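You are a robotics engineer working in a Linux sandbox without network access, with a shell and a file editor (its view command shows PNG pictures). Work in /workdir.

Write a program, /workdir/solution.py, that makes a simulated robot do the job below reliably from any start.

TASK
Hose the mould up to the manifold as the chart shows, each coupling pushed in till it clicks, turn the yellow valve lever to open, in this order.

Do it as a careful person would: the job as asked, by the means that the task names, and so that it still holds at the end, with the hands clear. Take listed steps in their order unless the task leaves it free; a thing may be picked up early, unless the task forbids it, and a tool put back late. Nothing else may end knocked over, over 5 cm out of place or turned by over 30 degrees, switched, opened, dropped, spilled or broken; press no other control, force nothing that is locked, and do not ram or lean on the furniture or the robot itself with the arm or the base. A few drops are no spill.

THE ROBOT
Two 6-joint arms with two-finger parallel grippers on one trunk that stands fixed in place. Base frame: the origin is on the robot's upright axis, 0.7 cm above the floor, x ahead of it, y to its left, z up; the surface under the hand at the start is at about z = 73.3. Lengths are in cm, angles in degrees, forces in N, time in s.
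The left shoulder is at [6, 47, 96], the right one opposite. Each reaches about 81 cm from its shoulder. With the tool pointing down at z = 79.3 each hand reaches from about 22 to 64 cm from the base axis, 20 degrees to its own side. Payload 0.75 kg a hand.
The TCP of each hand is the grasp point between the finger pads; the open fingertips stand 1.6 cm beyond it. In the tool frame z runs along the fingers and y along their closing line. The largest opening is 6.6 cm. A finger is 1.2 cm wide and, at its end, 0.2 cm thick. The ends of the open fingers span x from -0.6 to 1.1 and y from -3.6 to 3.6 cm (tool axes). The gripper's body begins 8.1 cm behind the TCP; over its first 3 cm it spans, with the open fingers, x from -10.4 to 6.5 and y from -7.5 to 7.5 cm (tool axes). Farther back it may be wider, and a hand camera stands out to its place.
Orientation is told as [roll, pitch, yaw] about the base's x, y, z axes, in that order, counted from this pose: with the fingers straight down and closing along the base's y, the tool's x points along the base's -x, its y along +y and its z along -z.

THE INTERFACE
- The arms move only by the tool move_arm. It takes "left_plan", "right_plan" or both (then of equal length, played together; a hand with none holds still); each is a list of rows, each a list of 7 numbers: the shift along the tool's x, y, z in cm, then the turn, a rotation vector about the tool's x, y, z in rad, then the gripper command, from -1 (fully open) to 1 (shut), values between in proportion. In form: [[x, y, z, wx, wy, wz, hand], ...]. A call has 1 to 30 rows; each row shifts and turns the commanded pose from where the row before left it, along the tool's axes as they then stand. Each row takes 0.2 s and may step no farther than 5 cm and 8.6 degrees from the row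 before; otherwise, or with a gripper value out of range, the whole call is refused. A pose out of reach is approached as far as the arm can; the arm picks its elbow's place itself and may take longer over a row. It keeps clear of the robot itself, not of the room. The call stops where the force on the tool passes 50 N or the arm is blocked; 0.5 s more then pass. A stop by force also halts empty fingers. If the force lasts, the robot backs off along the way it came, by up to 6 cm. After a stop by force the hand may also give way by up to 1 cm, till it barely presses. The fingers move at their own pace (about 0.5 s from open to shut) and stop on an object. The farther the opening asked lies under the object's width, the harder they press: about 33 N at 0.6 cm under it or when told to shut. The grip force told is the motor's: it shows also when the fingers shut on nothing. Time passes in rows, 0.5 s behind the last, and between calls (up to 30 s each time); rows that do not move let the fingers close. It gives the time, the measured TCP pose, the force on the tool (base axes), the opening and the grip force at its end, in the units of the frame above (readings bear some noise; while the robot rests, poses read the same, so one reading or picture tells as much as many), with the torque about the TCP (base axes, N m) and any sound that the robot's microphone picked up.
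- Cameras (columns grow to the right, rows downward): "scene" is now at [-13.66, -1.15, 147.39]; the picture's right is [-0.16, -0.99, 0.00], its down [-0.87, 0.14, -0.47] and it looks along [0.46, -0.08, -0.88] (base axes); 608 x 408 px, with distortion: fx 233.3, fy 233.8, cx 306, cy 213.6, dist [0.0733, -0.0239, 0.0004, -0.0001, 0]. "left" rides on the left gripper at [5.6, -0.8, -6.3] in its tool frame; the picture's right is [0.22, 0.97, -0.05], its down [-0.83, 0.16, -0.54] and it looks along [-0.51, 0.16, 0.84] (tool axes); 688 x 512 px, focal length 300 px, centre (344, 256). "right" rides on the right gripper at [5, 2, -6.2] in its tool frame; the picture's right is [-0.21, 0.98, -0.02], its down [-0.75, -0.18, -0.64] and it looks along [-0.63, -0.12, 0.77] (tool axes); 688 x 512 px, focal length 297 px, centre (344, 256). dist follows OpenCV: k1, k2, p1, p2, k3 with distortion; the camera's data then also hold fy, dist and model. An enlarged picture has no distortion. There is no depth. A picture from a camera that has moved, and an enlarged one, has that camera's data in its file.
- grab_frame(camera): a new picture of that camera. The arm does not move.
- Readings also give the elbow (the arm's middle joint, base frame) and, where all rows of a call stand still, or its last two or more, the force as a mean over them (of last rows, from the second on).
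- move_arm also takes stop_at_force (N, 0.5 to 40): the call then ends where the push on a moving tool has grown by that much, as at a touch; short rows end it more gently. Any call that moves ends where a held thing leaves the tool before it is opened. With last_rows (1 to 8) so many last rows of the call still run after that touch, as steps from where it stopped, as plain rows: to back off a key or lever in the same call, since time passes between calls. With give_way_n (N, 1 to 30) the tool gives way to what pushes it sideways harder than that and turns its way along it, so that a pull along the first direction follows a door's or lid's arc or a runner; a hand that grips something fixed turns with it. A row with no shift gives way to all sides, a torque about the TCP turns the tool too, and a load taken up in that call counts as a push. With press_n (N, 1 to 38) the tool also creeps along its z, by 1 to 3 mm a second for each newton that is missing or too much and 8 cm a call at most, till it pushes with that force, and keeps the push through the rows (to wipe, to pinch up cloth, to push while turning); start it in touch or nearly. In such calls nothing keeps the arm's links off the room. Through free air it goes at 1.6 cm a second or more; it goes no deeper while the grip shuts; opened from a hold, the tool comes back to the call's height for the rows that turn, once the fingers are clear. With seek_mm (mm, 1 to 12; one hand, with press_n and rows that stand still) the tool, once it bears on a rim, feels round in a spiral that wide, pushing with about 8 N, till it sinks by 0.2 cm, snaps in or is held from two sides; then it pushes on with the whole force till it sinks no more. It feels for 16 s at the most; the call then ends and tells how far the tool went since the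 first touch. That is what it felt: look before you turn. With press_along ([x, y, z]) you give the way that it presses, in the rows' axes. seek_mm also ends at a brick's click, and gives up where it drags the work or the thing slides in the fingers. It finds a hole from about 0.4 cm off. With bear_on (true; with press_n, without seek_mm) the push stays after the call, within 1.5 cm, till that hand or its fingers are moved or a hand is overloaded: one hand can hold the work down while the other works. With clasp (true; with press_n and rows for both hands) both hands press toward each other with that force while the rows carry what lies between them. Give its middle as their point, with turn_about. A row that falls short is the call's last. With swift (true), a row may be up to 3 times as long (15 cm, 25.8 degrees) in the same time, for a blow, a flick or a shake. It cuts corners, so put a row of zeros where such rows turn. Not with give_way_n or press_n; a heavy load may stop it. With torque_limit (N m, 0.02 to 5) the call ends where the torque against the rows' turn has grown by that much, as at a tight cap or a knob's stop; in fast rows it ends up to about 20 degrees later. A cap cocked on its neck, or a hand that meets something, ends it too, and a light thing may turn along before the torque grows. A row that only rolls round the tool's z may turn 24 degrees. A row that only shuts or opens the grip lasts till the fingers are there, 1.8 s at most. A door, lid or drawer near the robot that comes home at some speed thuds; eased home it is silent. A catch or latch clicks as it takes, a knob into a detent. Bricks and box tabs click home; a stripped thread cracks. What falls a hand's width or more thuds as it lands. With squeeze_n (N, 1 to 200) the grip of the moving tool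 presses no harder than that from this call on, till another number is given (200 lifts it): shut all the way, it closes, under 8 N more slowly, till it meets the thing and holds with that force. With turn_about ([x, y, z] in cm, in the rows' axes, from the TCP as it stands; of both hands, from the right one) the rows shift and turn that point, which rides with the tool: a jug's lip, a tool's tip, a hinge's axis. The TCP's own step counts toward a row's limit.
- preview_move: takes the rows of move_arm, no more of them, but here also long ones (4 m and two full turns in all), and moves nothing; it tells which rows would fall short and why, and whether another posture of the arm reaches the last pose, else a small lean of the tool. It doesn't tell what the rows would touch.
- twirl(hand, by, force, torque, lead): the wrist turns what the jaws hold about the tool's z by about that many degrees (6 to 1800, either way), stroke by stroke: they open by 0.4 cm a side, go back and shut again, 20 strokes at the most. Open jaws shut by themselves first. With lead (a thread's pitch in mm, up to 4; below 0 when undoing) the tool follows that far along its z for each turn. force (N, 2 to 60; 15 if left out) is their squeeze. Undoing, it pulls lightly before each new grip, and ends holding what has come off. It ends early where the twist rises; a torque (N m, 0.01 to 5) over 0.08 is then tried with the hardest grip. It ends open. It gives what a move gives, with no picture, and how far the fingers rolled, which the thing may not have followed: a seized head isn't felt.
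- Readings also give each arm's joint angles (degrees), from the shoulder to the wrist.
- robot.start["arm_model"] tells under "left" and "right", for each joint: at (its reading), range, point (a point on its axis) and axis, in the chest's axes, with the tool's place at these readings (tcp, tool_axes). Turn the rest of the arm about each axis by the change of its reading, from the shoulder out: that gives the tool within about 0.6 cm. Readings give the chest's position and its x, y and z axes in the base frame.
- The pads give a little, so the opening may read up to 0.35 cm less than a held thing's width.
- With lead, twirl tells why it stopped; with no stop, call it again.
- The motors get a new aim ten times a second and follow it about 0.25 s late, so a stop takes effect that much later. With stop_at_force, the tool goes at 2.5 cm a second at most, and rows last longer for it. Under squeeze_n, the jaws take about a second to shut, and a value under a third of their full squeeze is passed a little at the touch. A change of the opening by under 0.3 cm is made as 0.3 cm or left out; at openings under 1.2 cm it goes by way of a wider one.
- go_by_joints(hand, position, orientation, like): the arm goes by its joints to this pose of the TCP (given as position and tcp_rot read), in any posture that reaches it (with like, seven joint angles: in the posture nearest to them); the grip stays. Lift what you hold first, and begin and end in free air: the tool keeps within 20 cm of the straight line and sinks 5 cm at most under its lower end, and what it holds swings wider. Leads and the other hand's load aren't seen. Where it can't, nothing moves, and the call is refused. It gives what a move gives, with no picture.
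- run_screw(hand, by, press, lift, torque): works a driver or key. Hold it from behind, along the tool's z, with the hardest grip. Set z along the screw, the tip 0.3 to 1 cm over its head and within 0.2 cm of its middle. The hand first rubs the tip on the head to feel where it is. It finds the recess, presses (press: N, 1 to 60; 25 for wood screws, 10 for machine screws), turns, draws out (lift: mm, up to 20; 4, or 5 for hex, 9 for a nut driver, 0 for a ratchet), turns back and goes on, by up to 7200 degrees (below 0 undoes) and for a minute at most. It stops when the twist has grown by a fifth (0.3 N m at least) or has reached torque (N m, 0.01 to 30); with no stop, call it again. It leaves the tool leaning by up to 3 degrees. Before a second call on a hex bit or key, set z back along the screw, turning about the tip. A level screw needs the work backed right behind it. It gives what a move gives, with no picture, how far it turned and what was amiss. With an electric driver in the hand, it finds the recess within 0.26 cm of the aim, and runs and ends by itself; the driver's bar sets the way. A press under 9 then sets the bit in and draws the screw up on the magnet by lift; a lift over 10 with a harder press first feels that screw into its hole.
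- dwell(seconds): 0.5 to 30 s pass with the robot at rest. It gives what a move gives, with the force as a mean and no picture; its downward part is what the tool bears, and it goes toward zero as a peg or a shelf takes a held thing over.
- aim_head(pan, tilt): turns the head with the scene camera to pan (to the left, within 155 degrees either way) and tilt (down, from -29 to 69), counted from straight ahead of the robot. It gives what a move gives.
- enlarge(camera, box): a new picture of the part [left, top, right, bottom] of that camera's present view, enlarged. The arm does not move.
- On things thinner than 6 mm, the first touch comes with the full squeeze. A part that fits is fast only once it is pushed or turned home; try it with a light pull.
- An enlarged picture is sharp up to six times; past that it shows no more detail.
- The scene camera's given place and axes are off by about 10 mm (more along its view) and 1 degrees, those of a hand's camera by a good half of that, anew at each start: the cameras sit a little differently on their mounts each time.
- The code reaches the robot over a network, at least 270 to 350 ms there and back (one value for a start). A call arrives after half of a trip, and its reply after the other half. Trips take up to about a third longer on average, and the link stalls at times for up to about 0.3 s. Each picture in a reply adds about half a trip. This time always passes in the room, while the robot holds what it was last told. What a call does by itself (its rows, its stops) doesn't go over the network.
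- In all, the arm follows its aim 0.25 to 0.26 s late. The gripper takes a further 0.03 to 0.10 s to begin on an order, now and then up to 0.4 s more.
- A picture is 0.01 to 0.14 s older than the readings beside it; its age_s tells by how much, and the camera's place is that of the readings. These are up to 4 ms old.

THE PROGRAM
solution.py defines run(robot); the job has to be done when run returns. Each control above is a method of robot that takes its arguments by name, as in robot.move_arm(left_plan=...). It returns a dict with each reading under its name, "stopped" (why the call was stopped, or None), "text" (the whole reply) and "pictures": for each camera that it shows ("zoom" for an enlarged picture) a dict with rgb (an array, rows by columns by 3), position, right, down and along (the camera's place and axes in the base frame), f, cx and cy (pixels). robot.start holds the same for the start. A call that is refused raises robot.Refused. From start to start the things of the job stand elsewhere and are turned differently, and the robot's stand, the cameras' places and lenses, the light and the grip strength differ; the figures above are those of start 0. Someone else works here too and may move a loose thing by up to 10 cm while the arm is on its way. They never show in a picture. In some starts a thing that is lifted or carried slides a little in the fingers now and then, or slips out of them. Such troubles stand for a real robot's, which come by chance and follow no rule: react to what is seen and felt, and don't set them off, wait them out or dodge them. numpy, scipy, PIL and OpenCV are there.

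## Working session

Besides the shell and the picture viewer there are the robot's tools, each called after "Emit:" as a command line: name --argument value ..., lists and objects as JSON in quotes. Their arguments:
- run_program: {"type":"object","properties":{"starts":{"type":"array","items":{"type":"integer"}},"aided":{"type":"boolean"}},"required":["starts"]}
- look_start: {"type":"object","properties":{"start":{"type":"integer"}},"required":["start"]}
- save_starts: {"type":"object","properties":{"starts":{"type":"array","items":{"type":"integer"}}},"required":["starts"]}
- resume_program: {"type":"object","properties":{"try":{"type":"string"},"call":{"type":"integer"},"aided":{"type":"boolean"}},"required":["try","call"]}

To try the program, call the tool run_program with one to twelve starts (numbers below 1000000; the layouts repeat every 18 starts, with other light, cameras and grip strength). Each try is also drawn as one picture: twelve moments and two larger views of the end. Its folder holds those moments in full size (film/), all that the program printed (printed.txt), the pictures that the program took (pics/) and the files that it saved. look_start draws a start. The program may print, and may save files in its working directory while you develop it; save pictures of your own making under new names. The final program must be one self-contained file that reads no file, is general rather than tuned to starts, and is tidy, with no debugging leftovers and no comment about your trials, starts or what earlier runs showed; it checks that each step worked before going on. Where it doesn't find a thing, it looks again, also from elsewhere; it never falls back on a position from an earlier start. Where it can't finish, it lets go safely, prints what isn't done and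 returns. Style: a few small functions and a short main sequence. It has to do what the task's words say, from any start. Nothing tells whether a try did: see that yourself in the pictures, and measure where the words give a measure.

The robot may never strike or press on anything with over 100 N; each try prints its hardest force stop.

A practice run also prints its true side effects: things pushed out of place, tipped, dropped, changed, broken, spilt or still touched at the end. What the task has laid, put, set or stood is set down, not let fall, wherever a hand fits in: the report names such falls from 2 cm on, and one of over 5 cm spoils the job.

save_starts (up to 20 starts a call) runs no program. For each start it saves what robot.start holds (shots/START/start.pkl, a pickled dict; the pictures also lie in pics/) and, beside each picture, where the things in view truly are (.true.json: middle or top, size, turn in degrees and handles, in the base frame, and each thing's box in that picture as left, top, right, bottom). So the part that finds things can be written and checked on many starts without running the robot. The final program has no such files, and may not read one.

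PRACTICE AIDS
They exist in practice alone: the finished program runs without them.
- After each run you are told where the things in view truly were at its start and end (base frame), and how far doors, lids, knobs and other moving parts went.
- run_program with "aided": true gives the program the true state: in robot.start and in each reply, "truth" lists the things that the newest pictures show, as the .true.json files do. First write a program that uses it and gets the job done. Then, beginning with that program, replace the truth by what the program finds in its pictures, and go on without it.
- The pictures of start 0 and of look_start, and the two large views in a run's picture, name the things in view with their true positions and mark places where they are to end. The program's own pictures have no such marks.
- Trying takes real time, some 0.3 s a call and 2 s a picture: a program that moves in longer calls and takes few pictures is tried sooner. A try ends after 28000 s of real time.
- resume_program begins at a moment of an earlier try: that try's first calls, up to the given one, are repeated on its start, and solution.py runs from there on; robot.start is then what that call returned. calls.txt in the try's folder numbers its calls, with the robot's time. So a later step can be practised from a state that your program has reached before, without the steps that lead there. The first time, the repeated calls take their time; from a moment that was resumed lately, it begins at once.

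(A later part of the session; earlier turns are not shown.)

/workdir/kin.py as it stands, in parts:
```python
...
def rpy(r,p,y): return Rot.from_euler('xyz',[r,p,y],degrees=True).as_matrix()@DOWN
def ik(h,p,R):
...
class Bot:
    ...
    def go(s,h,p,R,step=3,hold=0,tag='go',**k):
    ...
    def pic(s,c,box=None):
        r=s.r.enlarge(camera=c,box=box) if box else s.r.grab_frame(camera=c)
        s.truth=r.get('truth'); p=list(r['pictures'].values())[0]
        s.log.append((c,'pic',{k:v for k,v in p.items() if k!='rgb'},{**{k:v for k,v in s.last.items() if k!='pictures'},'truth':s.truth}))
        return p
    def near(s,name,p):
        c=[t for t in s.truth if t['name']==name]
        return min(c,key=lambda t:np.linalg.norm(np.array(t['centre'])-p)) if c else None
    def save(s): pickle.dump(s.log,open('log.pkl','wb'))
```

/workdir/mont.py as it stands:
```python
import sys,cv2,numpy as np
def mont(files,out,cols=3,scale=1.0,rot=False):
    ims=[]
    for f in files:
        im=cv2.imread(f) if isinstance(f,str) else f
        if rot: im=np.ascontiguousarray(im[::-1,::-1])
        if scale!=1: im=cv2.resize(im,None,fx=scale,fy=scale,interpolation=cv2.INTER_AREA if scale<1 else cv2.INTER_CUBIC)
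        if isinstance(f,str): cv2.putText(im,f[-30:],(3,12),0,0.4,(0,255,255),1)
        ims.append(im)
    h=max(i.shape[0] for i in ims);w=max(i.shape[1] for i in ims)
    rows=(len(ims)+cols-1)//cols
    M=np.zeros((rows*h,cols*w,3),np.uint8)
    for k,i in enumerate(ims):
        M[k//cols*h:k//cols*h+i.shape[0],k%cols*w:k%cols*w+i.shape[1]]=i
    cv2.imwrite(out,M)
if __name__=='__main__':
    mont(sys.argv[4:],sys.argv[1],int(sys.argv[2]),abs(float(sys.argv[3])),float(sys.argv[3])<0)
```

```bash
cd /workdir; R=runs/004_start0; head -8 $R/printed.txt | cut -c1-400; ls $R $R/pics/*.png | tr '\n' ' '; python -c "
from kin import *
L=pickle.load(open('$R/log.pkl','rb'))
np.set_printoptions(precision=2,suppress=True,linewidth=200,floatmode='fixed',sign=' ')
prev=None
for h,tag,cmd,l in L:
    if tag=='pic' or h!='right': continue
    q=ik(h,np.array(l[h+'_position']),rpy(*l[h+'_tcp_rot'])); qc=ik(h,*cmd)
    if prev is not None and (tag[:2]!='id' or l['time']<35): print(tag[:4],'dq',q-prev,' lag',qc-q)
    prev=q
"
```

```text
right hand would fall short: row 1 (row 1: the arm is stretched; short by 45.0 cm and 0.0 degrees; no clear posture reaches the last pose from here)
every row is in reach
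go [ 30.  35. 105.] l 3.2 [30.05, 34.94, 105.05] [-0.5, 0.0, 0.1] F [8.0, -4.7, 4.5] op 6.6  
go [ 40. -15.  85.] r 6.0 [40.15, -14.72, 85.76] [0.4, -10.4, 9.7] F [1.1, 1.0, 3.5] op 6.6  
every row is in reach
id [ 40.54 -14.56  86.26] r 7.6 [40.43, -14.84, 85.87] [-0.3, -11.0, 9.8] F [-4.1, -3.8, -4.3] op 6.6  
id [ 39.19 -14.99  84.3 ] r 8.9 [39.49, -14.82, 84.98] [0.1, -8.4, 10.9] F [1.9, 1.1, 4.5] op 6.6  
id [ 39.25 -14.95  85.77] r 10.1 [39.41, -14.89, 85.26] [-1.2, -9.5, 11.7] F [9.4, 9.5, -4.4] op 6.6  
runs/004_start0/pics/000_left.png runs/004_start0/pics/000_right.png runs/004_start0/pics/000_scene.png runs/004_start0/pics/057_right.png runs/004_start0/pics/059_right.png runs/004_start0/pics/062_right.png runs/004_start0/pics/065_right.png runs/004_start0/pics/067_right.png runs/004_start0/pics/070_right.png runs/004_start0/pics/073_right.png runs/004_start0/pics/076_right.png runs/004_start0/pics/078_right.png runs/004_start0/pics/080_right.png runs/004_start0/pics/083_right.png runs/004_start0/pics/085_right.png runs/004_start0/pics/087_right.png runs/004_start0/pics/090_right.png runs/004_start0/pics/091_zoom.png runs/004_start0/pics/093_right.png runs/004_start0/pics/096_right.png runs/004_start0/pics/097_zoom.png  runs/004_start0: calls.txt film film.png log.pkl pics printed.txt solution.py id [ dq [ 0.04  0.07 -0.27 -1.15  0.20  0.64]  lag [ 0.28 -0.24 -0.35 -0.43  0.00  0.43]
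id [ dq [ 0.01  0.66  0.51  2.58  0.46 -2.58]  lag [ 0.19  0.48  0.65 -0.25 -0.45  0.27]
id [ dq [ 0.73 -0.51  0.38 -2.15  0.08  1.27]  lag [ 0.20 -1.10  0.82 -0.38 -0.39  0.62]
id [ dq [-1.40  0.03 -0.98 -0.38 -0.56  0.84]  lag [-0.07  0.04 -0.31 -0.16 -0.41  0.10]
id [ dq [ 0.84 -0.05  1.74  2.43  0.01  0.16]  lag [ 0.04 -0.03  0.85 -0.02 -0.37 -0.05]
id [ dq [ 0.11  0.03 -2.11 -0.43 -0.26 -0.82]  lag [ 0.15 -0.04  0.38 -0.37 -0.60 -0.25]
id [ dq [-0.34  1.15  1.97 -1.29 -0.26 -0.11]  lag [-0.12  0.31  0.81 -0.18 -0.20 -0.11]
id [ dq [ 0.10 -0.23 -0.44  1.33 -0.92  0.57]  lag [ 0.10 -1.11 -0.38  0.09 -0.31  0.22]
id [ dq [-1.30 -0.00  0.44 -1.49  1.38 -1.49]  lag [-0.13  0.38  0.37 -0.37  0.26  0.01]
id [ dq [ 0.68 -0.34 -0.49  1.26 -1.31  0.10]  lag [-0.06 -1.33 -0.15  0.04 -0.37 -0.10]
id [ dq [-0.05 -0.10 -0.98 -0.22 -0.05  1.56]  lag [ 0.19 -1.08 -0.25 -0.39 -0.11  0.20]
id [ dq [-0.30  0.60  0.58 -1.41  0.21  0.74]  lag [-0.12  0.55 -0.00 -0.40  0.67  0.23]
id [ dq [ 0.56  0.24  0.08  0.47  0.55  0.18]  lag [ 0.05  0.35  0.32  0.09  0.09  0.25]
id [ dq [ 1.52 -0.01  0.33  0.25  0.02 -0.41]  lag [ 0.05 -1.12  0.76  0.06 -0.20  0.03]
id [ dq [-1.53  0.02  0.18  1.33 -1.24  0.02]  lag [-0.02 -0.32  0.44  0.03 -0.20 -0.16]
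id [ dq [ 1.44 -0.03 -1.32 -0.04  2.38  0.45]  lag [ 0.08  0.41 -0.33 -0.13  0.01  0.07]
id [ dq [-2.27  0.06  1.85 -0.07 -1.18 -1.84]  lag [ 0.01  0.37  0.45 -0.18 -0.31 -0.26]
id [ dq [ 1.91 -0.02 -1.03 -0.69 -0.27  1.74]  lag [ 0.07  0.24 -0.39 -0.35 -0.15  0.10]
id [ dq [-2.12  0.07  0.71 -1.72  0.35 -2.01]  lag [-0.09 -0.41 -0.06 -0.16  0.33 -0.64]
id [ dq [ 2.18  0.03  0.55 -0.09  0.45 -0.12]  lag [-0.12 -1.10  0.33  0.05  0.24 -0.36]
id [ dq [-1.31 -0.18  0.11  1.30 -1.36  0.07]  lag [-0.05 -1.17  0.33  0.24 -0.15  0.10]
id [ dq [ 1.58 -0.38 -2.24 -0.35  0.94  0.73]  lag [ 0.01 -1.41  0.05 -0.23 -0.11  0.30]
go [ dq [ -9.51  -8.43  27.13  -9.54 -33.58 -15.38]  lag [-0.34 -0.99  1.02 -0.76 -0.92  0.06]
go [ dq [-10.80  -5.70  -8.38  20.77  23.85 -38.85]  lag [ 0.21 -0.84 -0.52 -0.93 -0.09  0.87]
go [ dq [ 18.00   5.39   2.66 -27.73 -18.31  72.41]  lag [ 0.19  0.44 -0.05 -1.30 -0.48  1.57]
go [ dq [ -9.44  13.70 -15.78  -1.01   9.69 -30.04]  lag [ 0.08  0.65 -0.72 -0.82  0.18  0.59]
go [ dq [  2.94   3.32  -7.14  16.29   0.52 -11.59]  lag [-0.07  0.31 -0.03  0.23 -0.43 -0.43]
go [ dq [-11.62   4.27 -10.18   7.92  15.05 -17.50]  lag [ 0.06  0.37 -0.29 -0.21  0.03 -0.09]
go [ dq [  3.95 -14.48  22.74   0.24   2.49  32.30]  lag [ 0.20 -0.96  0.65 -0.39 -0.34  0.65]
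jaws dq [ 0.13 -0.20  0.20  0.00 -0.00  0.23]  lag [ 0.07 -0.76  0.45 -0.39 -0.33  0.43]
jaws dq [ 0.03 -0.01 -0.01 -0.29  0.04  0.32]  lag [ 0.04 -0.75  0.46 -0.10 -0.38  0.11]
jaws dq [ 0.01  0.00 -0.01  0.29 -0.02 -0.37]  lag [ 0.03 -0.75  0.47 -0.39 -0.36  0.48]
jaws dq [ 0.01 -0.02  0.03 -0.18 -0.04  0.12]  lag [ 0.02 -0.74  0.44 -0.21 -0.31  0.36]
go [ dq [  3.03   2.39   7.76 -11.19 -18.95  12.63]  lag [-0.07  0.38  0.77 -0.68 -0.54  0.34]
go [ dq [ 0.01  2.45  0.29 -0.84 -2.74  1.10]  lag [-0.08  0.72  0.46 -0.89 -0.50  0.43]
jaws dq [-0.09  0.04  0.05 -0.07 -0.06 -0.32]  lag [ 0.01  0.69  0.40 -0.82 -0.43  0.75]
go [ dq [ 0.06 -9.66 -0.64  3.39 12.14 -3.75]  lag [-0.05 -0.90 -0.34 -0.65 -0.16  0.23]
go [ dq [ 20.06  25.64 -46.92  12.60  10.58   0.21]  lag [ 0.04  0.22 -0.27  0.12 -0.52  0.08]
go [ dq [ -1.54  14.36 -15.77  10.66  -4.51  -8.31]  lag [-0.06 -0.17  0.63  0.63 -1.09 -0.53]
```

```bash
cd /workdir; P=runs/004_start0/pics; python mont.py tmp/b.png 3 -0.75 $P/070_right.png $P/073_right.png $P/083_right.png $P/087_right.png $P/090_right.png $P/096_right.png; python mont.py tmp/a.png 2 1 $P/091_zoom.png $P/097_zoom.png
```

```text
(no output)
```

View /workdir/tmp/b.png

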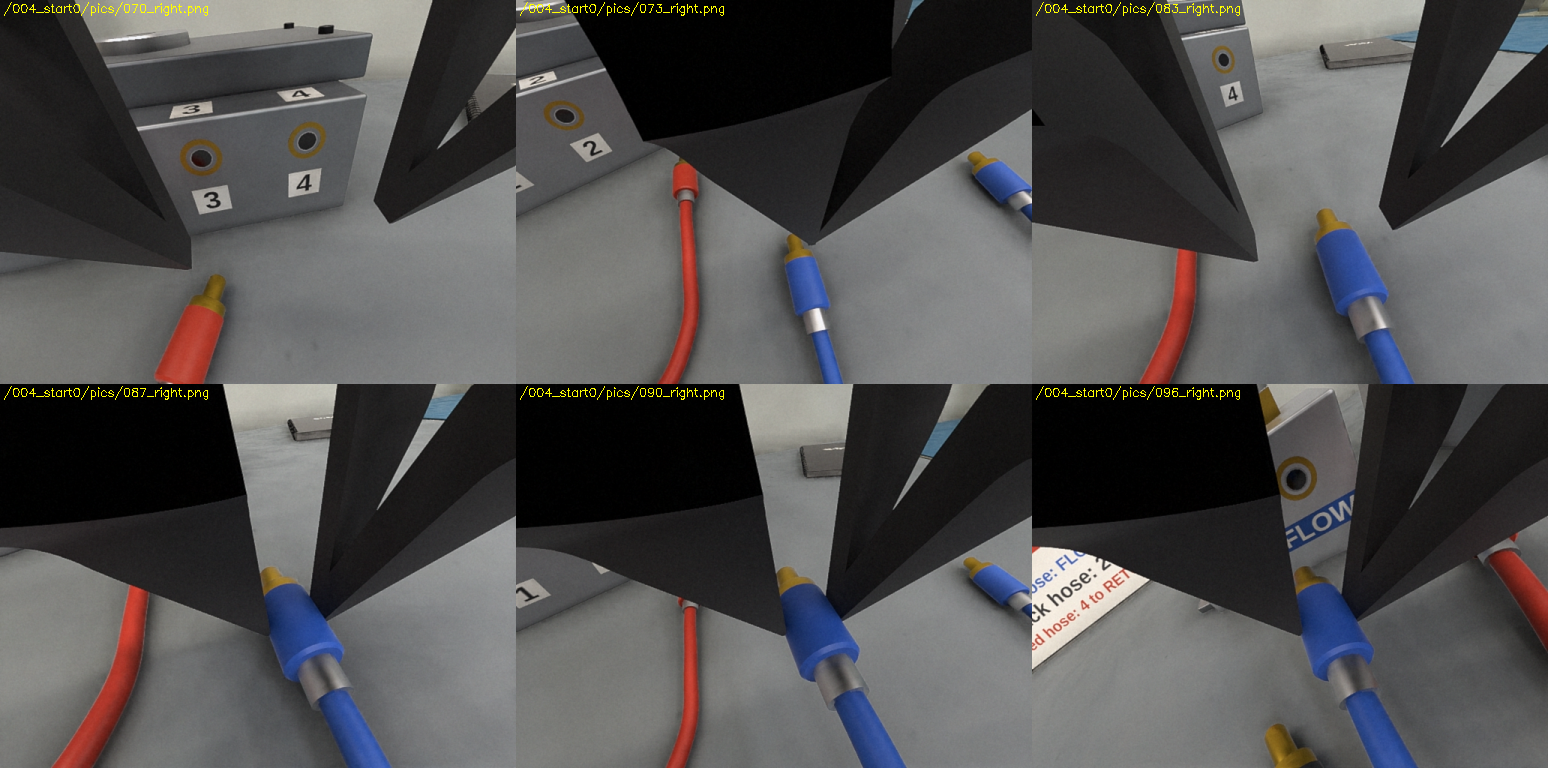

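View /workdir/tmp/a.png

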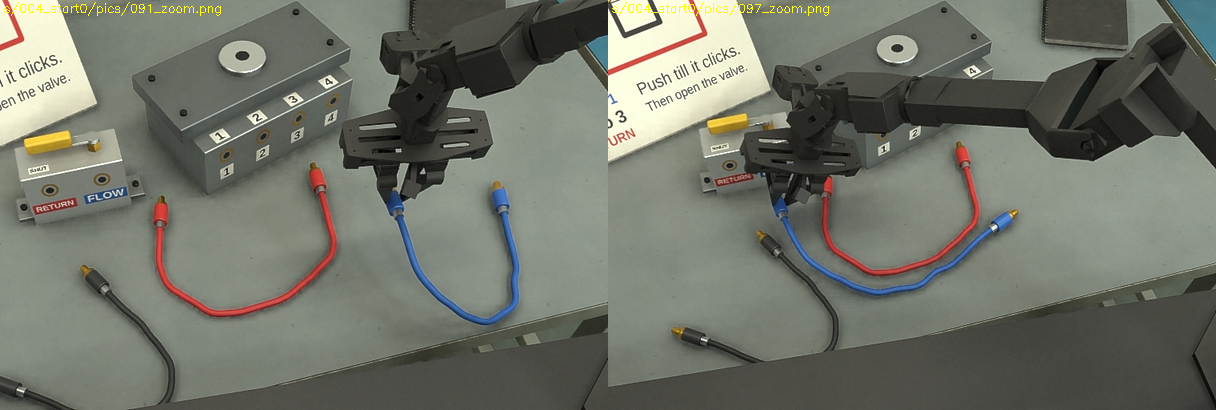

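```bash
cd /workdir; python -c "
from kin import *
np.set_printoptions(precision=2,suppress=True,linewidth=200,floatmode='fixed',sign=' ')
for s in range(20):
    d=pickle.load(open(f'shots/{s}/start.pkl','rb')); o=[]
    for h in('left','right'):
        R=rpy(*d[h+'_tcp_rot']);c=d['pictures'][h]
        o+=[R.T@(c['position']-d[h+'_position']),R.T@c['along'],round((R.T@c['right'])[0],2),c['f']]
    print(s,*o,d['pictures']['scene']['position'].round(),d['pictures']['scene']['f'])
"; python mont.py tmp/b.png 4 -0.6 shots/{1,2,3,6,9,14}/pics/000_{left,right}.png
```

```text
0 [ 5.58 -0.89 -6.35] [-0.51  0.16  0.84] 0.22 299.5 [ 4.96  1.97 -6.08] [-0.62 -0.12  0.77] -0.21 296.7 [-14.00  -1.00 147.00] 233.3
1 [ 5.28 -2.12 -6.52] [-0.65  0.12  0.75] 0.19 334.6 [ 5.13  1.74 -6.30] [-0.59 -0.21  0.78] -0.34 291.1 [-11.00   1.00 150.00] 274.9
2 [ 5.14 -1.49 -6.37] [-0.52  0.20  0.83] 0.33 322.6 [ 5.11  1.97 -6.55] [-0.58 -0.22  0.78] -0.3 275.9 [-12.00  -1.00 150.00] 233.5
3 [ 4.70 -1.10 -6.26] [-0.55  0.08  0.83] 0.2 277.5 [ 4.92  1.12 -6.62] [-0.61 -0.12  0.78] -0.22 299.4 [-12.00   1.00 149.00] 308.9
4 [ 5.43 -1.52 -6.82] [-0.64  0.12  0.76] 0.27 335.7 [ 4.93  1.64 -6.09] [-0.54 -0.15  0.83] -0.31 291.8 [-13.00   0.00 148.00] 249.0
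5 [ 5.16 -1.65 -6.70] [-0.59  0.13  0.80] 0.24 318.2 [ 4.84  1.80 -6.62] [-0.54 -0.18  0.82] -0.3 290.0 [-13.00  -2.00 149.00] 251.3
6 [ 5.00 -0.81 -6.37] [-0.55  0.14  0.83] 0.17 334.1 [ 5.51  0.84 -6.42] [-0.57 -0.20  0.79] -0.23 269.3 [-12.00  -2.00 149.00] 255.5
7 [ 5.25 -1.89 -6.73] [-0.52  0.15  0.84] 0.22 276.2 [ 5.30  1.13 -6.58] [-0.54 -0.09  0.84] -0.18 336.6 [-13.00  -1.00 148.00] 325.3
8 [ 4.79 -0.81 -6.37] [-0.60  0.15  0.79] 0.29 329.0 [ 4.71  0.54 -6.08] [-0.54 -0.17  0.82] -0.23 323.2 [-13.00  -2.00 148.00] 319.2
9 [ 5.29 -1.69 -6.75] [-0.55  0.15  0.82] 0.18 284.2 [ 4.93  1.38 -6.60] [-0.57 -0.12  0.81] -0.28 312.3 [-12.00  -0.00 149.00] 280.4
10 [ 4.84 -1.94 -6.79] [-0.56  0.14  0.81] 0.32 322.8 [ 5.40  1.11 -6.36] [-0.53 -0.12  0.84] -0.28 296.5 [-13.00  -2.00 148.00] 267.8
11 [ 5.15 -1.95 -6.39] [-0.59  0.10  0.80] 0.23 319.8 [ 5.17  0.76 -6.36] [-0.59 -0.19  0.78] -0.21 302.9 [-13.00  -0.00 148.00] 316.6
12 [ 5.02 -1.53 -6.25] [-0.61  0.16  0.78] 0.22 283.0 [ 4.89  0.84 -6.45] [-0.53 -0.07  0.85] -0.3 277.5 [-11.00  -0.00 150.00] 277.3
13 [ 5.17 -1.06 -6.44] [-0.52  0.20  0.83] 0.27 288.0 [ 5.59  0.94 -6.68] [-0.63 -0.13  0.76] -0.23 286.8 [-14.00  -4.00 148.00] 275.4
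14 [ 4.90 -1.34 -6.20] [-0.61  0.13  0.78] 0.23 293.8 [ 4.83  1.12 -6.52] [-0.62 -0.19  0.77] -0.2 321.4 [-13.00   0.00 148.00] 265.1
15 [ 5.39 -1.33 -6.31] [-0.52  0.15  0.84] 0.27 274.8 [ 4.82  1.40 -6.52] [-0.64 -0.10  0.76] -0.24 269.0 [-12.00  -0.00 149.00] 262.1
16 [ 4.81 -1.72 -6.36] [-0.53  0.20  0.82] 0.27 318.7 [ 4.53  1.33 -6.42] [-0.65 -0.13  0.75] -0.18 337.3 [-12.00   0.00 149.00] 231.8
17 [ 5.35 -1.42 -6.64] [-0.63  0.18  0.76] 0.23 309.2 [ 4.86  0.88 -6.32] [-0.62 -0.11  0.78] -0.28 303.0 [-13.00  -1.00 148.00] 262.3
18 [ 4.64 -1.91 -6.31] [-0.63  0.18  0.76] 0.29 275.5 [ 5.42  0.88 -6.33] [-0.51 -0.19  0.84] -0.34 336.6 [-12.00  -1.00 149.00] 305.8
19 [ 5.14 -1.39 -6.74] [-0.62  0.16  0.77] 0.19 325.5 [ 5.09  1.68 -6.48] [-0.61 -0.20  0.76] -0.23 268.8 [-11.00  -1.00 150.00] 273.1
```

View /workdir/tmp/b.png

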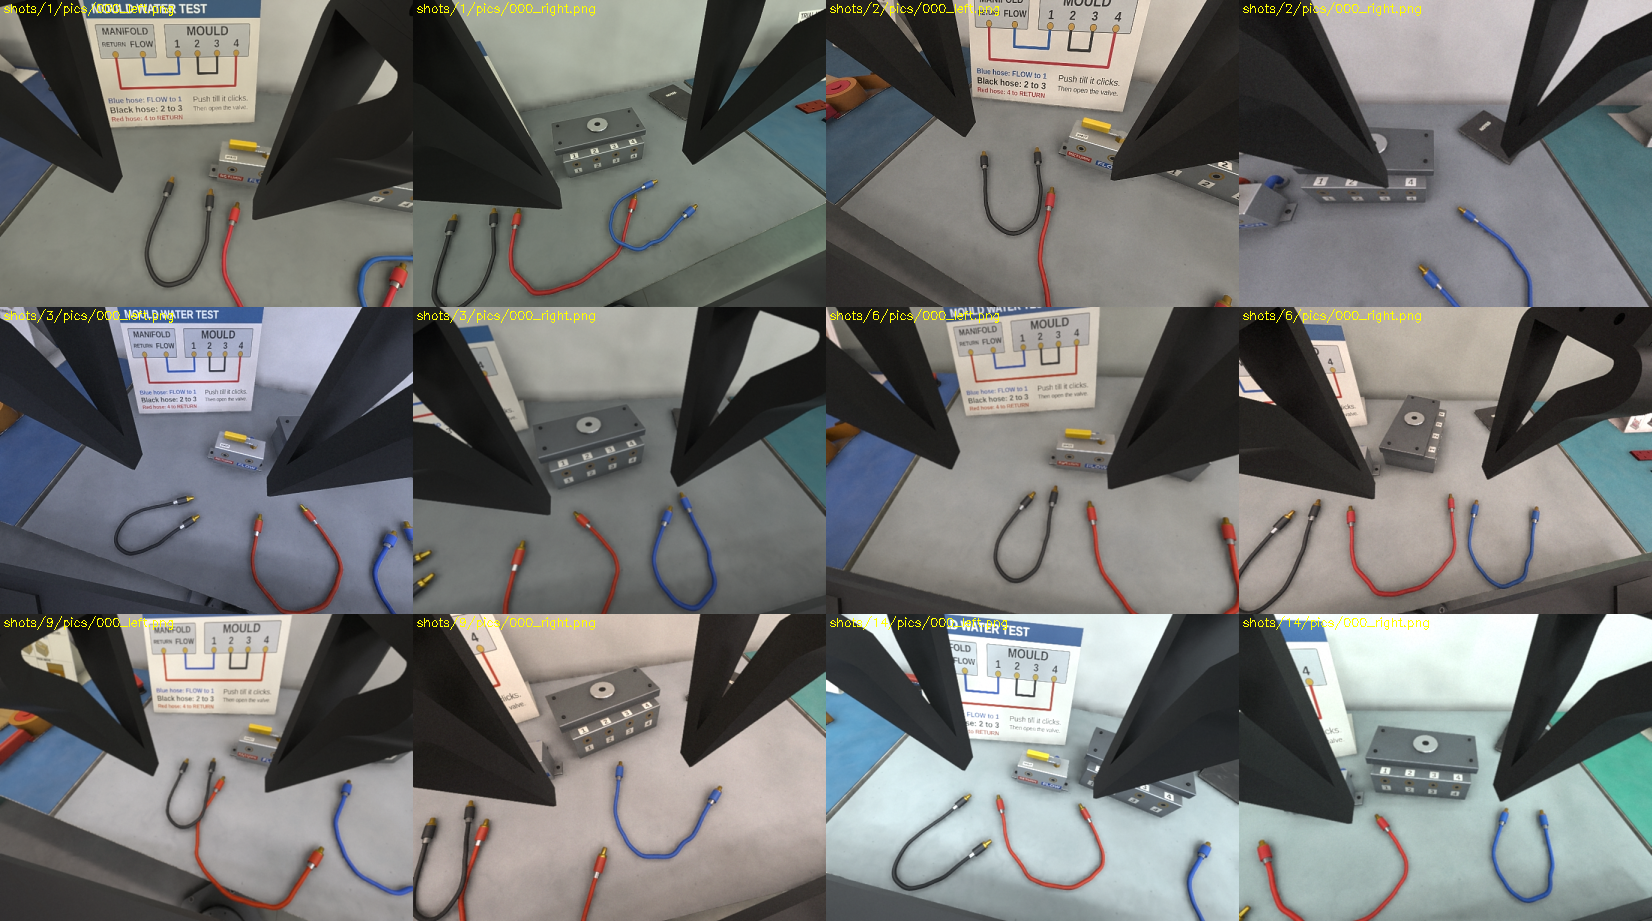

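```bash
cd /workdir; cat > e3.py <<'E'
def box(pic,P,half):
    M=np.array([pic['right'],pic['down'],pic['along']]); c=M@(np.array(P)-pic['position'])
    u,v=c[:2]/c[2]*pic['f']+[pic['cx'],pic['cy']]; w=half/c[2]*pic['f']
    return [int(max(0,u-w)),int(max(0,v-w*.67)),int(min(608,u+w)),int(min(408,v+w*.67))]
def run(robot):
    b=Bot(robot); rng=np.random.default_rng(int(robot.start['left_position'][0]*100))
    b.show=lambda h,tag='': b.log.append((h,tag,b.cmd[h],{k:v for k,v in b.last.items() if k!='pictures'}))
    b.go('left',[27,52,108],rpy(0,0,0)); b.go('right',[27,-52,108],rpy(0,0,0))
    robot.aim_head(pan=-4,tilt=52)
    s=b.pic('scene'); T=b.truth
    m=b.near('steel mould',0); lv=b.near('yellow valve lever',0)
    b.pic('scene',box(s,[55,0,78],60))
    b.pic('scene',box(s,[40,18,75],30)); b.pic('scene',box(s,[40,-26,75],30))
    b.pic('scene',box(s,m['centre'],20)); b.pic('scene',box(s,lv['pivot'],18))
    d=np.array(lv['handles'][0])-lv['pivot']; ya=np.degrees(np.arctan2(d[1],d[0]))-90
    A=Rot.from_euler('z',ya,degrees=True).as_matrix(); c=np.array(lv['pivot'])+A@[-3,3,-5]
    for h,sg in(('left',1),('right',-1)):
        for p,o in [([-14,sg*5,8],(-sg*10,-20,-sg*20)),([-9,0,2],(-sg*20,-15,0)),([-12,-sg*2,6],(-sg*20,-25,sg*15))]:
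            b.go(h,c+A@p,A@rpy(*o),hold=3); b.pic(h)
        if h=='left': b.go(h,[27,52,108],rpy(0,0,0))
    A=Rot.from_euler('z',(m['yaw']+90+90)%180-90,degrees=True).as_matrix(); c=np.array(m['centre'])+A@[-7.5,0,0]
    b.go(h,b.cmd[h][0]+[0,0,8],b.cmd[h][1])
    for p,o in [([-14,0,12],(0,-10,0)),([-9,5,3],(5,-15,0)),([-9,-5,3],(0,-15,0))]:
        b.go(h,c+A@p,A@rpy(*o),hold=3); b.pic(h)
    b.save()
E
cat kin.py e3.py > solution.py
```

```text
(no output)
```

Emit:
run_program --starts '[6,8,1,2]' --aided true

```text
start 6: the program crashed; ended at 11 s after 7 calls; force stops 0; side effects: none; picture: runs/005_start6/film.png
truly, at the start (base frame, cm): black hose middle [29.9, 19.3, 74.6]; black coupling middle [39.0, 20.2, 74.9], turned -119.0 degrees; black coupling middle [40.9, 14.5, 74.9], turned -94.0 degrees; red hose middle [27.2, -6.4, 74.5]; red coupling middle [38.3, 6.3, 74.9], turned -79.0 degrees; red coupling middle [38.6, -18.5, 74.9], turned -97.0 degrees; blue hose middle [24.8, -28.5, 74.5]; blue coupling middle [36.1, -24.7, 74.9], turned -118.0 degrees; blue coupling middle [32.2, -41.5, 74.9], turned -128.0 degrees; yellow valve lever middle [51.8, 10.0, 84.0], turned to 0.0 degrees (shut 0.0, open 90.0)
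truly, at the end (base frame, cm): black hose middle [29.9, 19.3, 74.6]; black coupling middle [39.0, 20.2, 74.9], turned -119.0 degrees; black coupling middle [40.9, 14.5, 74.9], turned -94.0 degrees; red hose middle [27.2, -6.4, 74.5]; red coupling middle [38.3, 6.3, 74.9], turned -79.0 degrees; red coupling middle [38.6, -18.5, 74.9], turned -97.0 degrees; blue hose middle [24.8, -28.5, 74.5]; blue coupling middle [36.1, -24.7, 74.9], turned -118.0 degrees; blue coupling middle [32.2, -41.5, 74.9], turned -128.0 degrees; yellow valve lever middle [51.8, 10.0, 84.0], turned to 0.0 degrees (shut 0.0, open 90.0)
truly, parts that move: yellow valve lever turns from 0 (shut) to 90 (open) degrees: 0 at the start, 0 to 0 on the way, 0 at the end
Traceback (most recent call last):
  File "solution.py", line 62, in run
    b.pic('scene',box(s,m['centre'],20)); b.pic('scene',box(s,lv['pivot'],18))
                        ~^^^^^^^^^^
TypeError: 'NoneType' object is not subscriptable

start 8: the program crashed; ended at 11 s after 7 calls; force stops 0; side effects: none; picture: runs/005_start8/film.png
truly, at the start (base frame, cm): black hose middle [31.4, 28.9, 73.9]; black coupling middle [41.8, 36.4, 74.2], turned -73.0 degrees; black coupling middle [41.4, 22.7, 74.2], turned -97.0 degrees; red hose middle [28.5, -4.4, 73.8]; red coupling middle [35.8, 9.4, 74.2], turned -75.0 degrees; red coupling middle [41.9, -9.1, 74.2], turned -53.0 degrees; blue hose middle [36.2, -35.0, 73.8]; blue coupling middle [42.5, -24.7, 74.2], turned -73.0 degrees; blue coupling middle [50.1, -39.6, 74.2], turned -85.0 degrees; yellow valve lever middle [52.5, 13.2, 83.3], turned to 0.0 degrees (shut 0.0, open 90.0); steel mould middle [59.8, -13.0, 78.6], turned -145.0 degrees
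truly, at the end (base frame, cm): black hose middle [31.4, 28.9, 73.9]; black coupling middle [41.8, 36.4, 74.2], turned -73.0 degrees; black coupling middle [41.4, 22.7, 74.2], turned -97.0 degrees; red hose middle [28.5, -4.4, 73.8]; red coupling middle [35.8, 9.4, 74.2], turned -75.0 degrees; red coupling middle [41.9, -9.1, 74.2], turned -53.0 degrees; blue hose middle [36.2, -35.0, 73.8]; blue coupling middle [42.5, -24.7, 74.2], turned -73.0 degrees; blue coupling middle [50.1, -39.6, 74.2], turned -85.0 degrees; yellow valve lever middle [52.5, 13.2, 83.3], turned to 0.0 degrees (shut 0.0, open 90.0)
truly, parts that move: yellow valve lever turns from 0 (shut) to 90 (open) degrees: 0 at the start, 0 to 0 on the way, 0 at the end
Traceback (most recent call last):
  File "solution.py", line 62, in run
    b.pic('scene',box(s,m['centre'],20)); b.pic('scene',box(s,lv['pivot'],18))
                        ~^^^^^^^^^^
TypeError: 'NoneType' object is not subscriptable

start 1: the program crashed; ended at 11 s after 7 calls; force stops 0; side effects: none; picture: runs/005_start1/film.png
truly, at the start (base frame, cm): black hose middle [37.1, 20.5, 73.8]; black coupling middle [48.1, 25.4, 74.1], turned -90.0 degrees; black coupling middle [46.9, 16.0, 74.1], turned -83.0 degrees; red hose middle [32.4, -0.3, 73.7]; red coupling middle [44.9, 10.5, 74.1], turned -98.0 degrees; red coupling middle [39.9, -17.9, 74.1], turned -126.0 degrees; blue hose middle [35.3, -17.3, 74.0]; blue coupling middle [43.9, -24.3, 74.1], turned -171.0 degrees; blue coupling middle [33.7, -30.7, 74.1], turned -161.0 degrees; yellow valve lever middle [55.3, 10.6, 83.2], turned to 0.0 degrees (shut 0.0, open 90.0)
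truly, at the end (base frame, cm): black hose middle [37.1, 20.5, 73.8]; black coupling middle [48.1, 25.4, 74.1], turned -90.0 degrees; black coupling middle [46.9, 16.0, 74.1], turned -83.0 degrees; red hose middle [32.4, -0.3, 73.7]; red coupling middle [44.9, 10.5, 74.1], turned -98.0 degrees; red coupling middle [39.9, -17.9, 74.1], turned -126.0 degrees; blue hose middle [35.3, -17.3, 74.0]; blue coupling middle [43.9, -24.3, 74.1], turned -171.0 degrees; blue coupling middle [33.7, -30.7, 74.1], turned -161.0 degrees; yellow valve lever middle [55.3, 10.6, 83.2], turned to 0.0 degrees (shut 0.0, open 90.0)
truly, parts that move: yellow valve lever turns from 0 (shut) to 90 (open) degrees: 0 at the start, 0 to 0 on the way, 0 at the end
Traceback (most recent call last):
  File "solution.py", line 62, in run
    b.pic('scene',box(s,m['centre'],20)); b.pic('scene',box(s,lv['pivot'],18))
                        ~^^^^^^^^^^
TypeError: 'NoneType' object is not subscriptable

start 2: the program crashed; ended at 10 s after 7 calls; force stops 0; side effects: none; picture: runs/005_start2/film.png
truly, at the start (base frame, cm): black hose middle [36.5, 12.2, 75.1]; black coupling middle [43.1, 22.7, 75.4], turned -57.0 degrees; black coupling middle [48.4, 11.4, 75.4], turned -67.0 degrees; red hose middle [25.0, -6.8, 75.0]; red coupling middle [39.3, 5.2, 75.4], turned -80.0 degrees; red coupling middle [31.5, -22.8, 75.4], turned -115.0 degrees; blue hose middle [32.5, -47.1, 75.1]; blue coupling middle [35.8, -35.0, 75.4], turned -52.0 degrees; blue coupling middle [45.3, -45.1, 75.4], turned -48.0 degrees; yellow valve lever middle [53.0, 0.2, 84.5], turned to 0.0 degrees (shut 0.0, open 90.0); steel mould middle [59.0, -26.0, 79.8], turned -99.0 degrees
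truly, at the end (base frame, cm): black hose middle [36.5, 12.2, 75.1]; black coupling middle [43.1, 22.7, 75.4], turned -57.0 degrees; black coupling middle [48.4, 11.4, 75.4], turned -67.0 degrees; red hose middle [25.0, -6.8, 75.0]; red coupling middle [39.3, 5.2, 75.4], turned -80.0 degrees; red coupling middle [31.5, -22.8, 75.4], turned -115.0 degrees; blue hose middle [32.5, -47.1, 75.1]; blue coupling middle [35.8, -35.0, 75.4], turned -52.0 degrees; blue coupling middle [45.3, -45.1, 75.4], turned -48.0 degrees; yellow valve lever middle [53.0, 0.2, 84.5], turned to 0.0 degrees (shut 0.0, open 90.0); red tape gun middle [45.2, 74.7, 77.4], turned 2.0 degrees
truly, parts that move: yellow valve lever turns from 0 (shut) to 90 (open) degrees: 0 at the start, 0 to 0 on the way, 0 at the end
Traceback (most recent call last):
  File "solution.py", line 62, in run
    b.pic('scene',box(s,m['centre'],20)); b.pic('scene',box(s,lv['pivot'],18))
                        ~^^^^^^^^^^
TypeError: 'NoneType' object is not subscriptable
```

```bash
cd /workdir; ls runs/005_start6/pics/*.png; python mont.py tmp/a.png 3 1 runs/005_start{6,8}/pics/*zoom.png
```

```text
runs/005_start6/pics/000_left.png
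runs/005_start6/pics/000_right.png
runs/005_start6/pics/000_scene.png
runs/005_start6/pics/005_scene.png
runs/005_start6/pics/006_zoom.png
runs/005_start6/pics/007_zoom.png
runs/005_start6/pics/008_zoom.png
```

View /workdir/tmp/a.png

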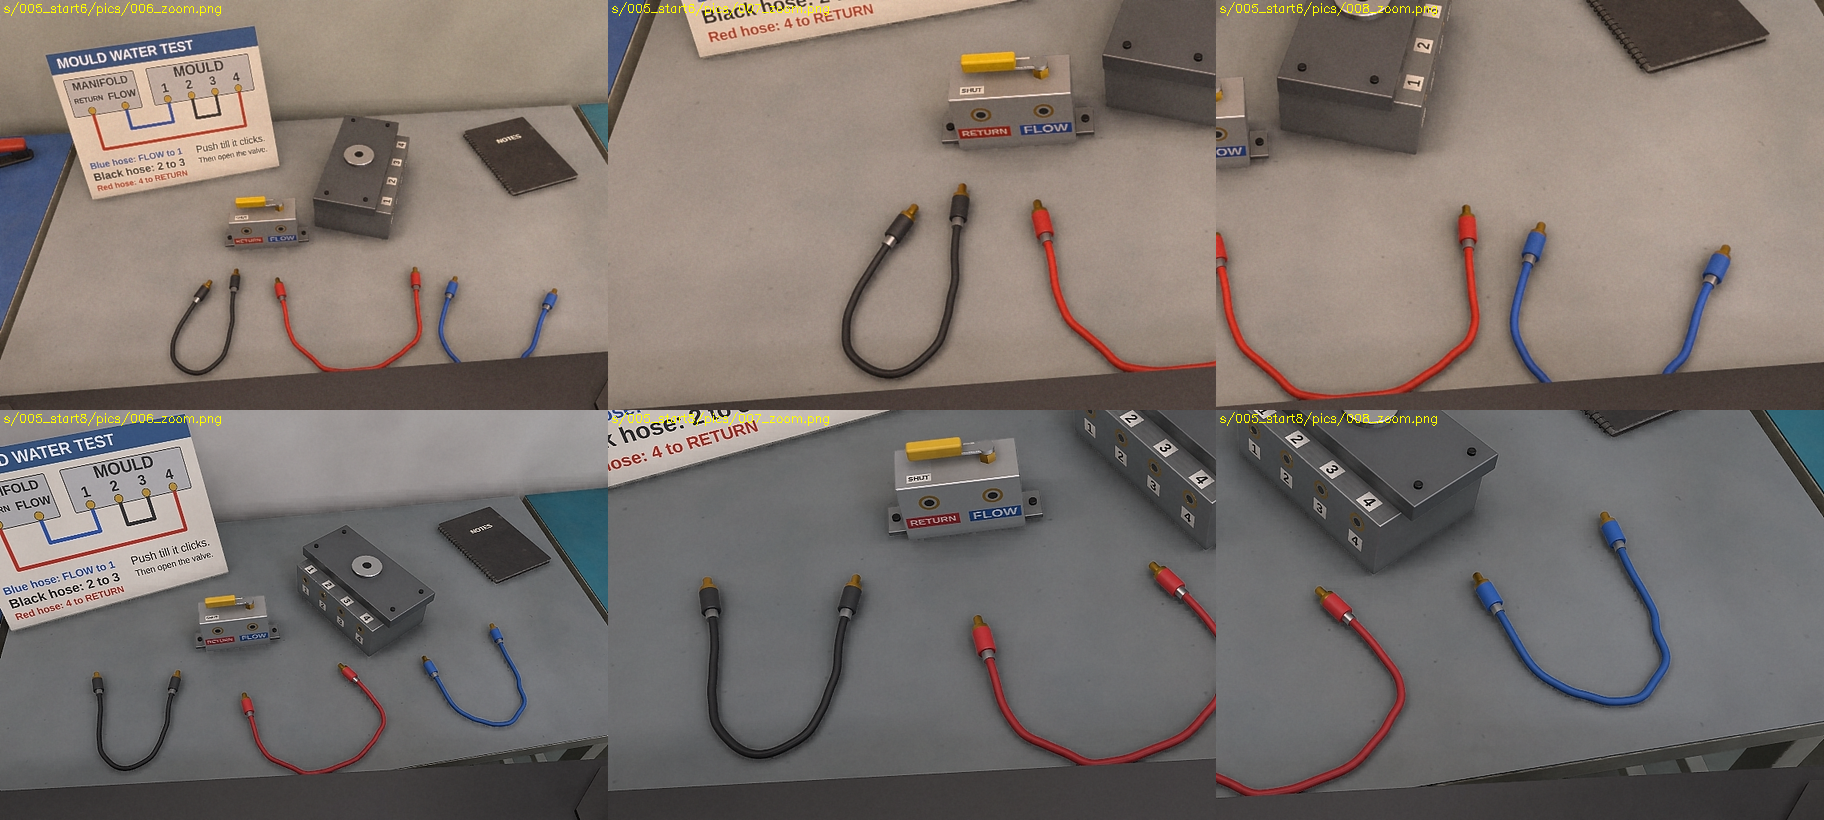

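```bash
cd /workdir; cat > ba0.py <<'E'
import numpy as np, json
from scipy.optimize import least_squares
from scipy.spatial.transform import Rotation as Rot
np.set_printoptions(precision=2,suppress=True,linewidth=200)
def cam(f): return json.load(open('runs/003_start0/pics/'+f+'.json'))
def proj(c,x,P):
    W=Rot.from_rotvec(x[3:]).apply(P)+x[:3]; C=(W-c['position'])@np.array([c['right'],c['down'],c['along']]).T
    return C[:,:2]/C[:,2:]*c['f']+[c['cx'],c['cy']]
def un(p,o=(0,0)): return (688-(p[0]-o[0])/.9,512-(p[1]-o[1])/.9)
names='s lz tx tz dx dz bx0 bx1 by bz px0 px1 pz w hz'.split()
def M(g):
    s,lz,tx,tz,dx,dz,bx0,bx1,by,bz,px0,px1,pz,w,hz=g; d={}
    for i in range(4):
        y=(1.5-i)*s; d[f'r{i+1}']=(0,y,0); d[f'l{i+1}']=(0,y,lz); d[f't{i+1}']=(tx,y,tz)
    d.update(d=(dx,0,dz),bfl=(bx0,by,bz),bfr=(bx0,-by,bz),brl=(bx1,by,bz),brr=(bx1,-by,bz),pfl=(px0,13,pz),pfr=(px0,-13,pz),prl=(px1,13,pz),prr=(px1,-13,pz),cl=(0,w,tz),cr=(0,-w,tz),fr=(0,-w,hz))
    return d
o1=dict(r1=(363,370),r2=(430,345),r3=(494,321),r4=(557,298),l1=(361,396),l2=(426,371),l3=(490,348),l4=(552,325),t1=(354,336),t2=(423,313),t3=(489,290),t4=(553,268),d=(408,212),brl=(252,231),bfl=(298,293),brr=(504,151),bfr=(559,205),prl=(218,229),pfl=(292,323),pfr=(593,219),prr=(509,134),cl=(327,363),cr=(598,262))
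o2={k:un(v) for k,v in dict(r2=(255,171),r3=(328,160),r4=(397,148),l2=(261,199),l3=(328,187),l4=(391,177),t2=(248,136),t3=(323,126),t4=(395,115),d=(270,53),bfl=(141,62),bfr=(416,60),brr=(381,35),pfr=(447,72),cr=(439,118),fr=(415,195)).items()}
def solve(M,g0,x0,obs,names,extra=lambda x:[]):
    n=len(g0)
    def res(x):
        d=M(x[:n]); return np.concatenate([(proj(c,x[n+6*i:n+6*i+6],np.array([d[k] for k in o]))-list(o.values())).ravel() for i,(c,o) in enumerate(obs)]+[extra(x)])
    r=least_squares(res,list(g0)+list(x0)*len(obs)); print({k:round(float(v),2) for k,v in zip(names,r.x)},np.std(r.fun)); X=r.x[n:].reshape(-1,6); X[:,3:]*=57.3; print(X)
solve(M,[5.5,-2.5,1.5,2.3,9,6,4,13,11,5,3,15,5,11,-4.5],[56,-18,78,0,0,.42],[(cam('007_zoom'),o1),(cam('013_right'),o2)],names)
def N(g):
    y0,y1,z0,z1,w,tz,hz,dp=g; s=3
    return dict(r1=(0,s,0),r2=(0,-s,0),R1=(0,y1,z1),R2=(0,y0,z1),R3=(0,y0,z0),R4=(0,y1,z0),F1=(0,-y0,z1),F2=(0,-y1,z1),F3=(0,-y1,z0),F4=(0,-y0,z0),fl=(0,w,tz),fr=(0,-w,tz),rr=(dp,-w,tz),rl=(dp,w,tz),bl=(0,w,hz),br=(0,-w,hz))
o1={k:un(v,(619,461)) for k,v in dict(r1=(918,556),r2=(1060,562),R1=(877,591),R2=(971,598),R3=(971,620),R4=(883,613),F1=(991,599),F4=(989,622),fl=(849,503),bl=(884,637)).items()}
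o2={k:un(v,(0,461)) for k,v in dict(r1=(332,630),r2=(409,637),R1=(303,644),R2=(361,651),R3=(362,661),R4=(305,655),F1=(372,651),F2=(436,658),F3=(434,669),F4=(371,662),fl=(296,606),fr=(459,618),rr=(455,574),rl=(307,566),bl=(304,668),br=(432,681)).items()}
solve(N,[.4,5.4,-3.5,-2,6,2.5,-4.5,5],[52,8,78,0,0,.1],[(cam('080_left'),o1),(cam('078_left'),o2)],'y0 y1 z0 z1 w tz hz dp'.split())
E
python ba0.py
```

```text
{'s': 5.7, 'lz': -2.8, 'tx': 1.16, 'tz': 2.33, 'dx': 8.73, 'dz': 5.59, 'bx0': 4.91, 'bx1': 12.46, 'by': 10.94, 'bz': 5.49, 'px0': 2.66, 'px1': 14.84, 'pz': 4.67, 'w': 11.62, 'hz': -5.01} 3.3361782707824834
[[ 56.24 -19.76  79.16  -3.55   3.16  23.17]
 [ 56.09 -18.58  79.2   -0.08   4.9   20.42]]
{'y0': 0.46, 'y1': 5.5, 'z0': -3.25, 'z1': -1.92, 'w': 5.8, 'tz': 2.09, 'hz': -5.04, 'dp': 5.19} 0.8322626077544085
[[50.81  8.   80.34 -3.49  5.83  3.35]
 [49.99  7.58 81.03 -2.61  1.49  4.95]]
```

```bash
cd /workdir; sed -i 's/bfl=(141,62)/brl=(141,62)/' ba0.py; python ba0.py | head -3
mkdir -p src; cat > src/a_geom.py <<'E'
"""Hose the mould up to the manifold as the chart shows, then open the valve.

Lengths are in cm, poses are 4x4 matrices. A block's frame lies in the middle of its
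row of ports, with x into the ports and z up. A coupling's frame lies in the middle
of its sleeve, with x toward its tip.
"""
from collections import namedtuple
from itertools import combinations, permutations, product

import cv2
import numpy as np
from numpy.linalg import inv, norm
from scipy import ndimage
from scipy.optimize import least_squares
from scipy.spatial.transform import Rotation


class Failed(Exception):
    """A step did not work."""


# ---------------------------------------------------------------- geometry

def frame(position=(0, 0, 0), roll=0, pitch=0, yaw=0):
    pose = np.eye(4)
    pose[:3, :3] = Rotation.from_euler("xyz", [roll, pitch, yaw], degrees=True).as_matrix()
    pose[:3, 3] = position
    return pose


def twist(step):
    """The pose made of a shift and a rotation vector."""
    pose = np.eye(4)
    pose[:3, :3] = cv2.Rodrigues(np.asarray(step[3:], float))[0]
    pose[:3, 3] = step[:3]
    return pose


def untwist(pose):
    return np.r_[pose[:3, 3], Rotation.from_matrix(pose[:3, :3]).as_rotvec()]


def place(pose, points):
    return np.asarray(points, float) @ pose[:3, :3].T + pose[:3, 3]


def unit(vectors):
    return vectors / (norm(vectors, axis=-1, keepdims=True) + 1e-9)


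def heading(pose):
    return np.degrees(np.arctan2(pose[1, 0], pose[0, 0]))


def wrap(degrees):
    return (degrees + 180) % 360 - 180


def pointing(position, axis):
    """The frame at `position` with x along `axis` and y level."""
    x, y, z = unit(np.asarray(axis, float))
    return frame(position, 0, -np.degrees(np.arcsin(z)), np.degrees(np.arctan2(y, x)))


E
cat > src/b_view.py <<'E'
# ---------------------------------------------------------------- pictures

CHANNELS = {"brass": (0.3, 0.7, -1), "red": (1, -1, 0), "blue": (-1, 0, 1),
            "white": (0.3, 0.5, 0.2), "black": (-0.3, -0.5, -0.2)}

# Points on a thing's edges, points just outside of them, and the colour inside.
Outline = namedtuple("Outline", "points outside colours")


class View:
    """A white-balanced picture with the pose of its camera."""

    def __init__(self, picture):
        rgb = np.asarray(picture["rgb"], np.float32)
        sample = rgb[::4, ::4].reshape(-1, 3)
        sample = sample[(sample.min(1) > 55) & (sample.max(1) < 245)]
        sample = sample[np.ptp(sample, axis=1) < 0.3 * sample.max(1)]
        if len(sample) > 100:
            rgb = rgb / np.median(sample / sample.mean(1, keepdims=True), axis=0)
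        self.rgb = rgb
        self.size = np.array(rgb.shape[1::-1])
        self.f, self.centre = picture["f"], np.array([picture["cx"], picture["cy"]])
        self.pose = np.eye(4)
        self.pose[:3] = np.transpose([picture[k] for k in ("right", "down", "along", "position")])

    def project(self, points):
        local = (np.asarray(points) - self.pose[:3, 3]) @ self.pose[:3, :3]
        return local[..., :2] / np.maximum(local[..., 2:], 0.1) * self.f + self.centre - 0.5

    def rays(self, pixels):
        flat = (np.asarray(pixels) + 0.5 - self.centre) / self.f
        return unit(np.concatenate([flat, np.ones_like(flat[..., :1])], -1) @ self.pose[:3, :3].T)

    def on_level(self, pixels, z):
        rays = self.rays(pixels)
        return self.pose[:3, 3] + rays * (z - self.pose[2, 3]) / np.minimum(rays[..., 2:], -1e-3)

    def scale(self, point):
        """Pixels to the cm at that point."""
        return self.f / max((point - self.pose[:3, 3]) @ self.pose[:3, 2], 1)

    def shows(self, pixels, margin=2):
        return np.all((pixels > margin) & (pixels < self.size - 1 - margin), axis=-1)

    def sample(self, pixels, image=None):
        image = self.rgb if image is None else image
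        if image.ndim == 3:
            return np.stack([self.sample(pixels, image[..., i]) for i in range(3)], -1)
        return ndimage.map_coordinates(image, [pixels[..., 1], pixels[..., 0]], order=1,
                                       mode="nearest")


def join(outlines):
    return Outline(*(np.concatenate(field) for field in zip(*outlines)))


def circle(middle, radius, axes, colour, outward=1, count=28):
    turn = np.linspace(0, 2 * np.pi, count, endpoint=False)
    spokes = np.c_[np.cos(turn), np.sin(turn)] @ np.eye(3)[list(axes)]
    return Outline(middle + radius * spokes, middle + (radius + 0.02 * outward) * spokes,
                   np.full(count, colour))


E
python - <<'E'
import cv2,numpy as np
P='/workdir/runs/'
def crop(f,b,s): 
    im=cv2.imread(P+f)[::-1,::-1]; return cv2.resize(im[b[1]:b[3],b[0]:b[2]],None,fx=s,fy=s,interpolation=cv2.INTER_CUBIC)
import sys; sys.path.insert(0,'/workdir')
from mont import mont
mont([crop('003_start0/pics/016_zoom.png',(130,60,330,310),2.4),crop('004_start0/pics/070_right.png',(215,170,335,295),4.8),crop('004_start0/pics/096_right.png',(300,90,500,450),1.66)],'/workdir/tmp/a.png',3)
E
```

```text
{'s': 5.67, 'lz': -2.82, 'tx': 1.32, 'tz': 2.14, 'dx': 8.58, 'dz': 5.16, 'bx0': 4.9, 'bx1': 12.34, 'by': 11.26, 'bz': 4.55, 'px0': 2.83, 'px1': 14.28, 'pz': 4.13, 'w': 11.56, 'hz': -5.61} 0.8509073813584955
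[[ 54.77 -19.37  80.87  -0.92   1.02  24.9 ]
 [ 55.3  -18.75  79.44  -1.4    1.36  22.94]]
```

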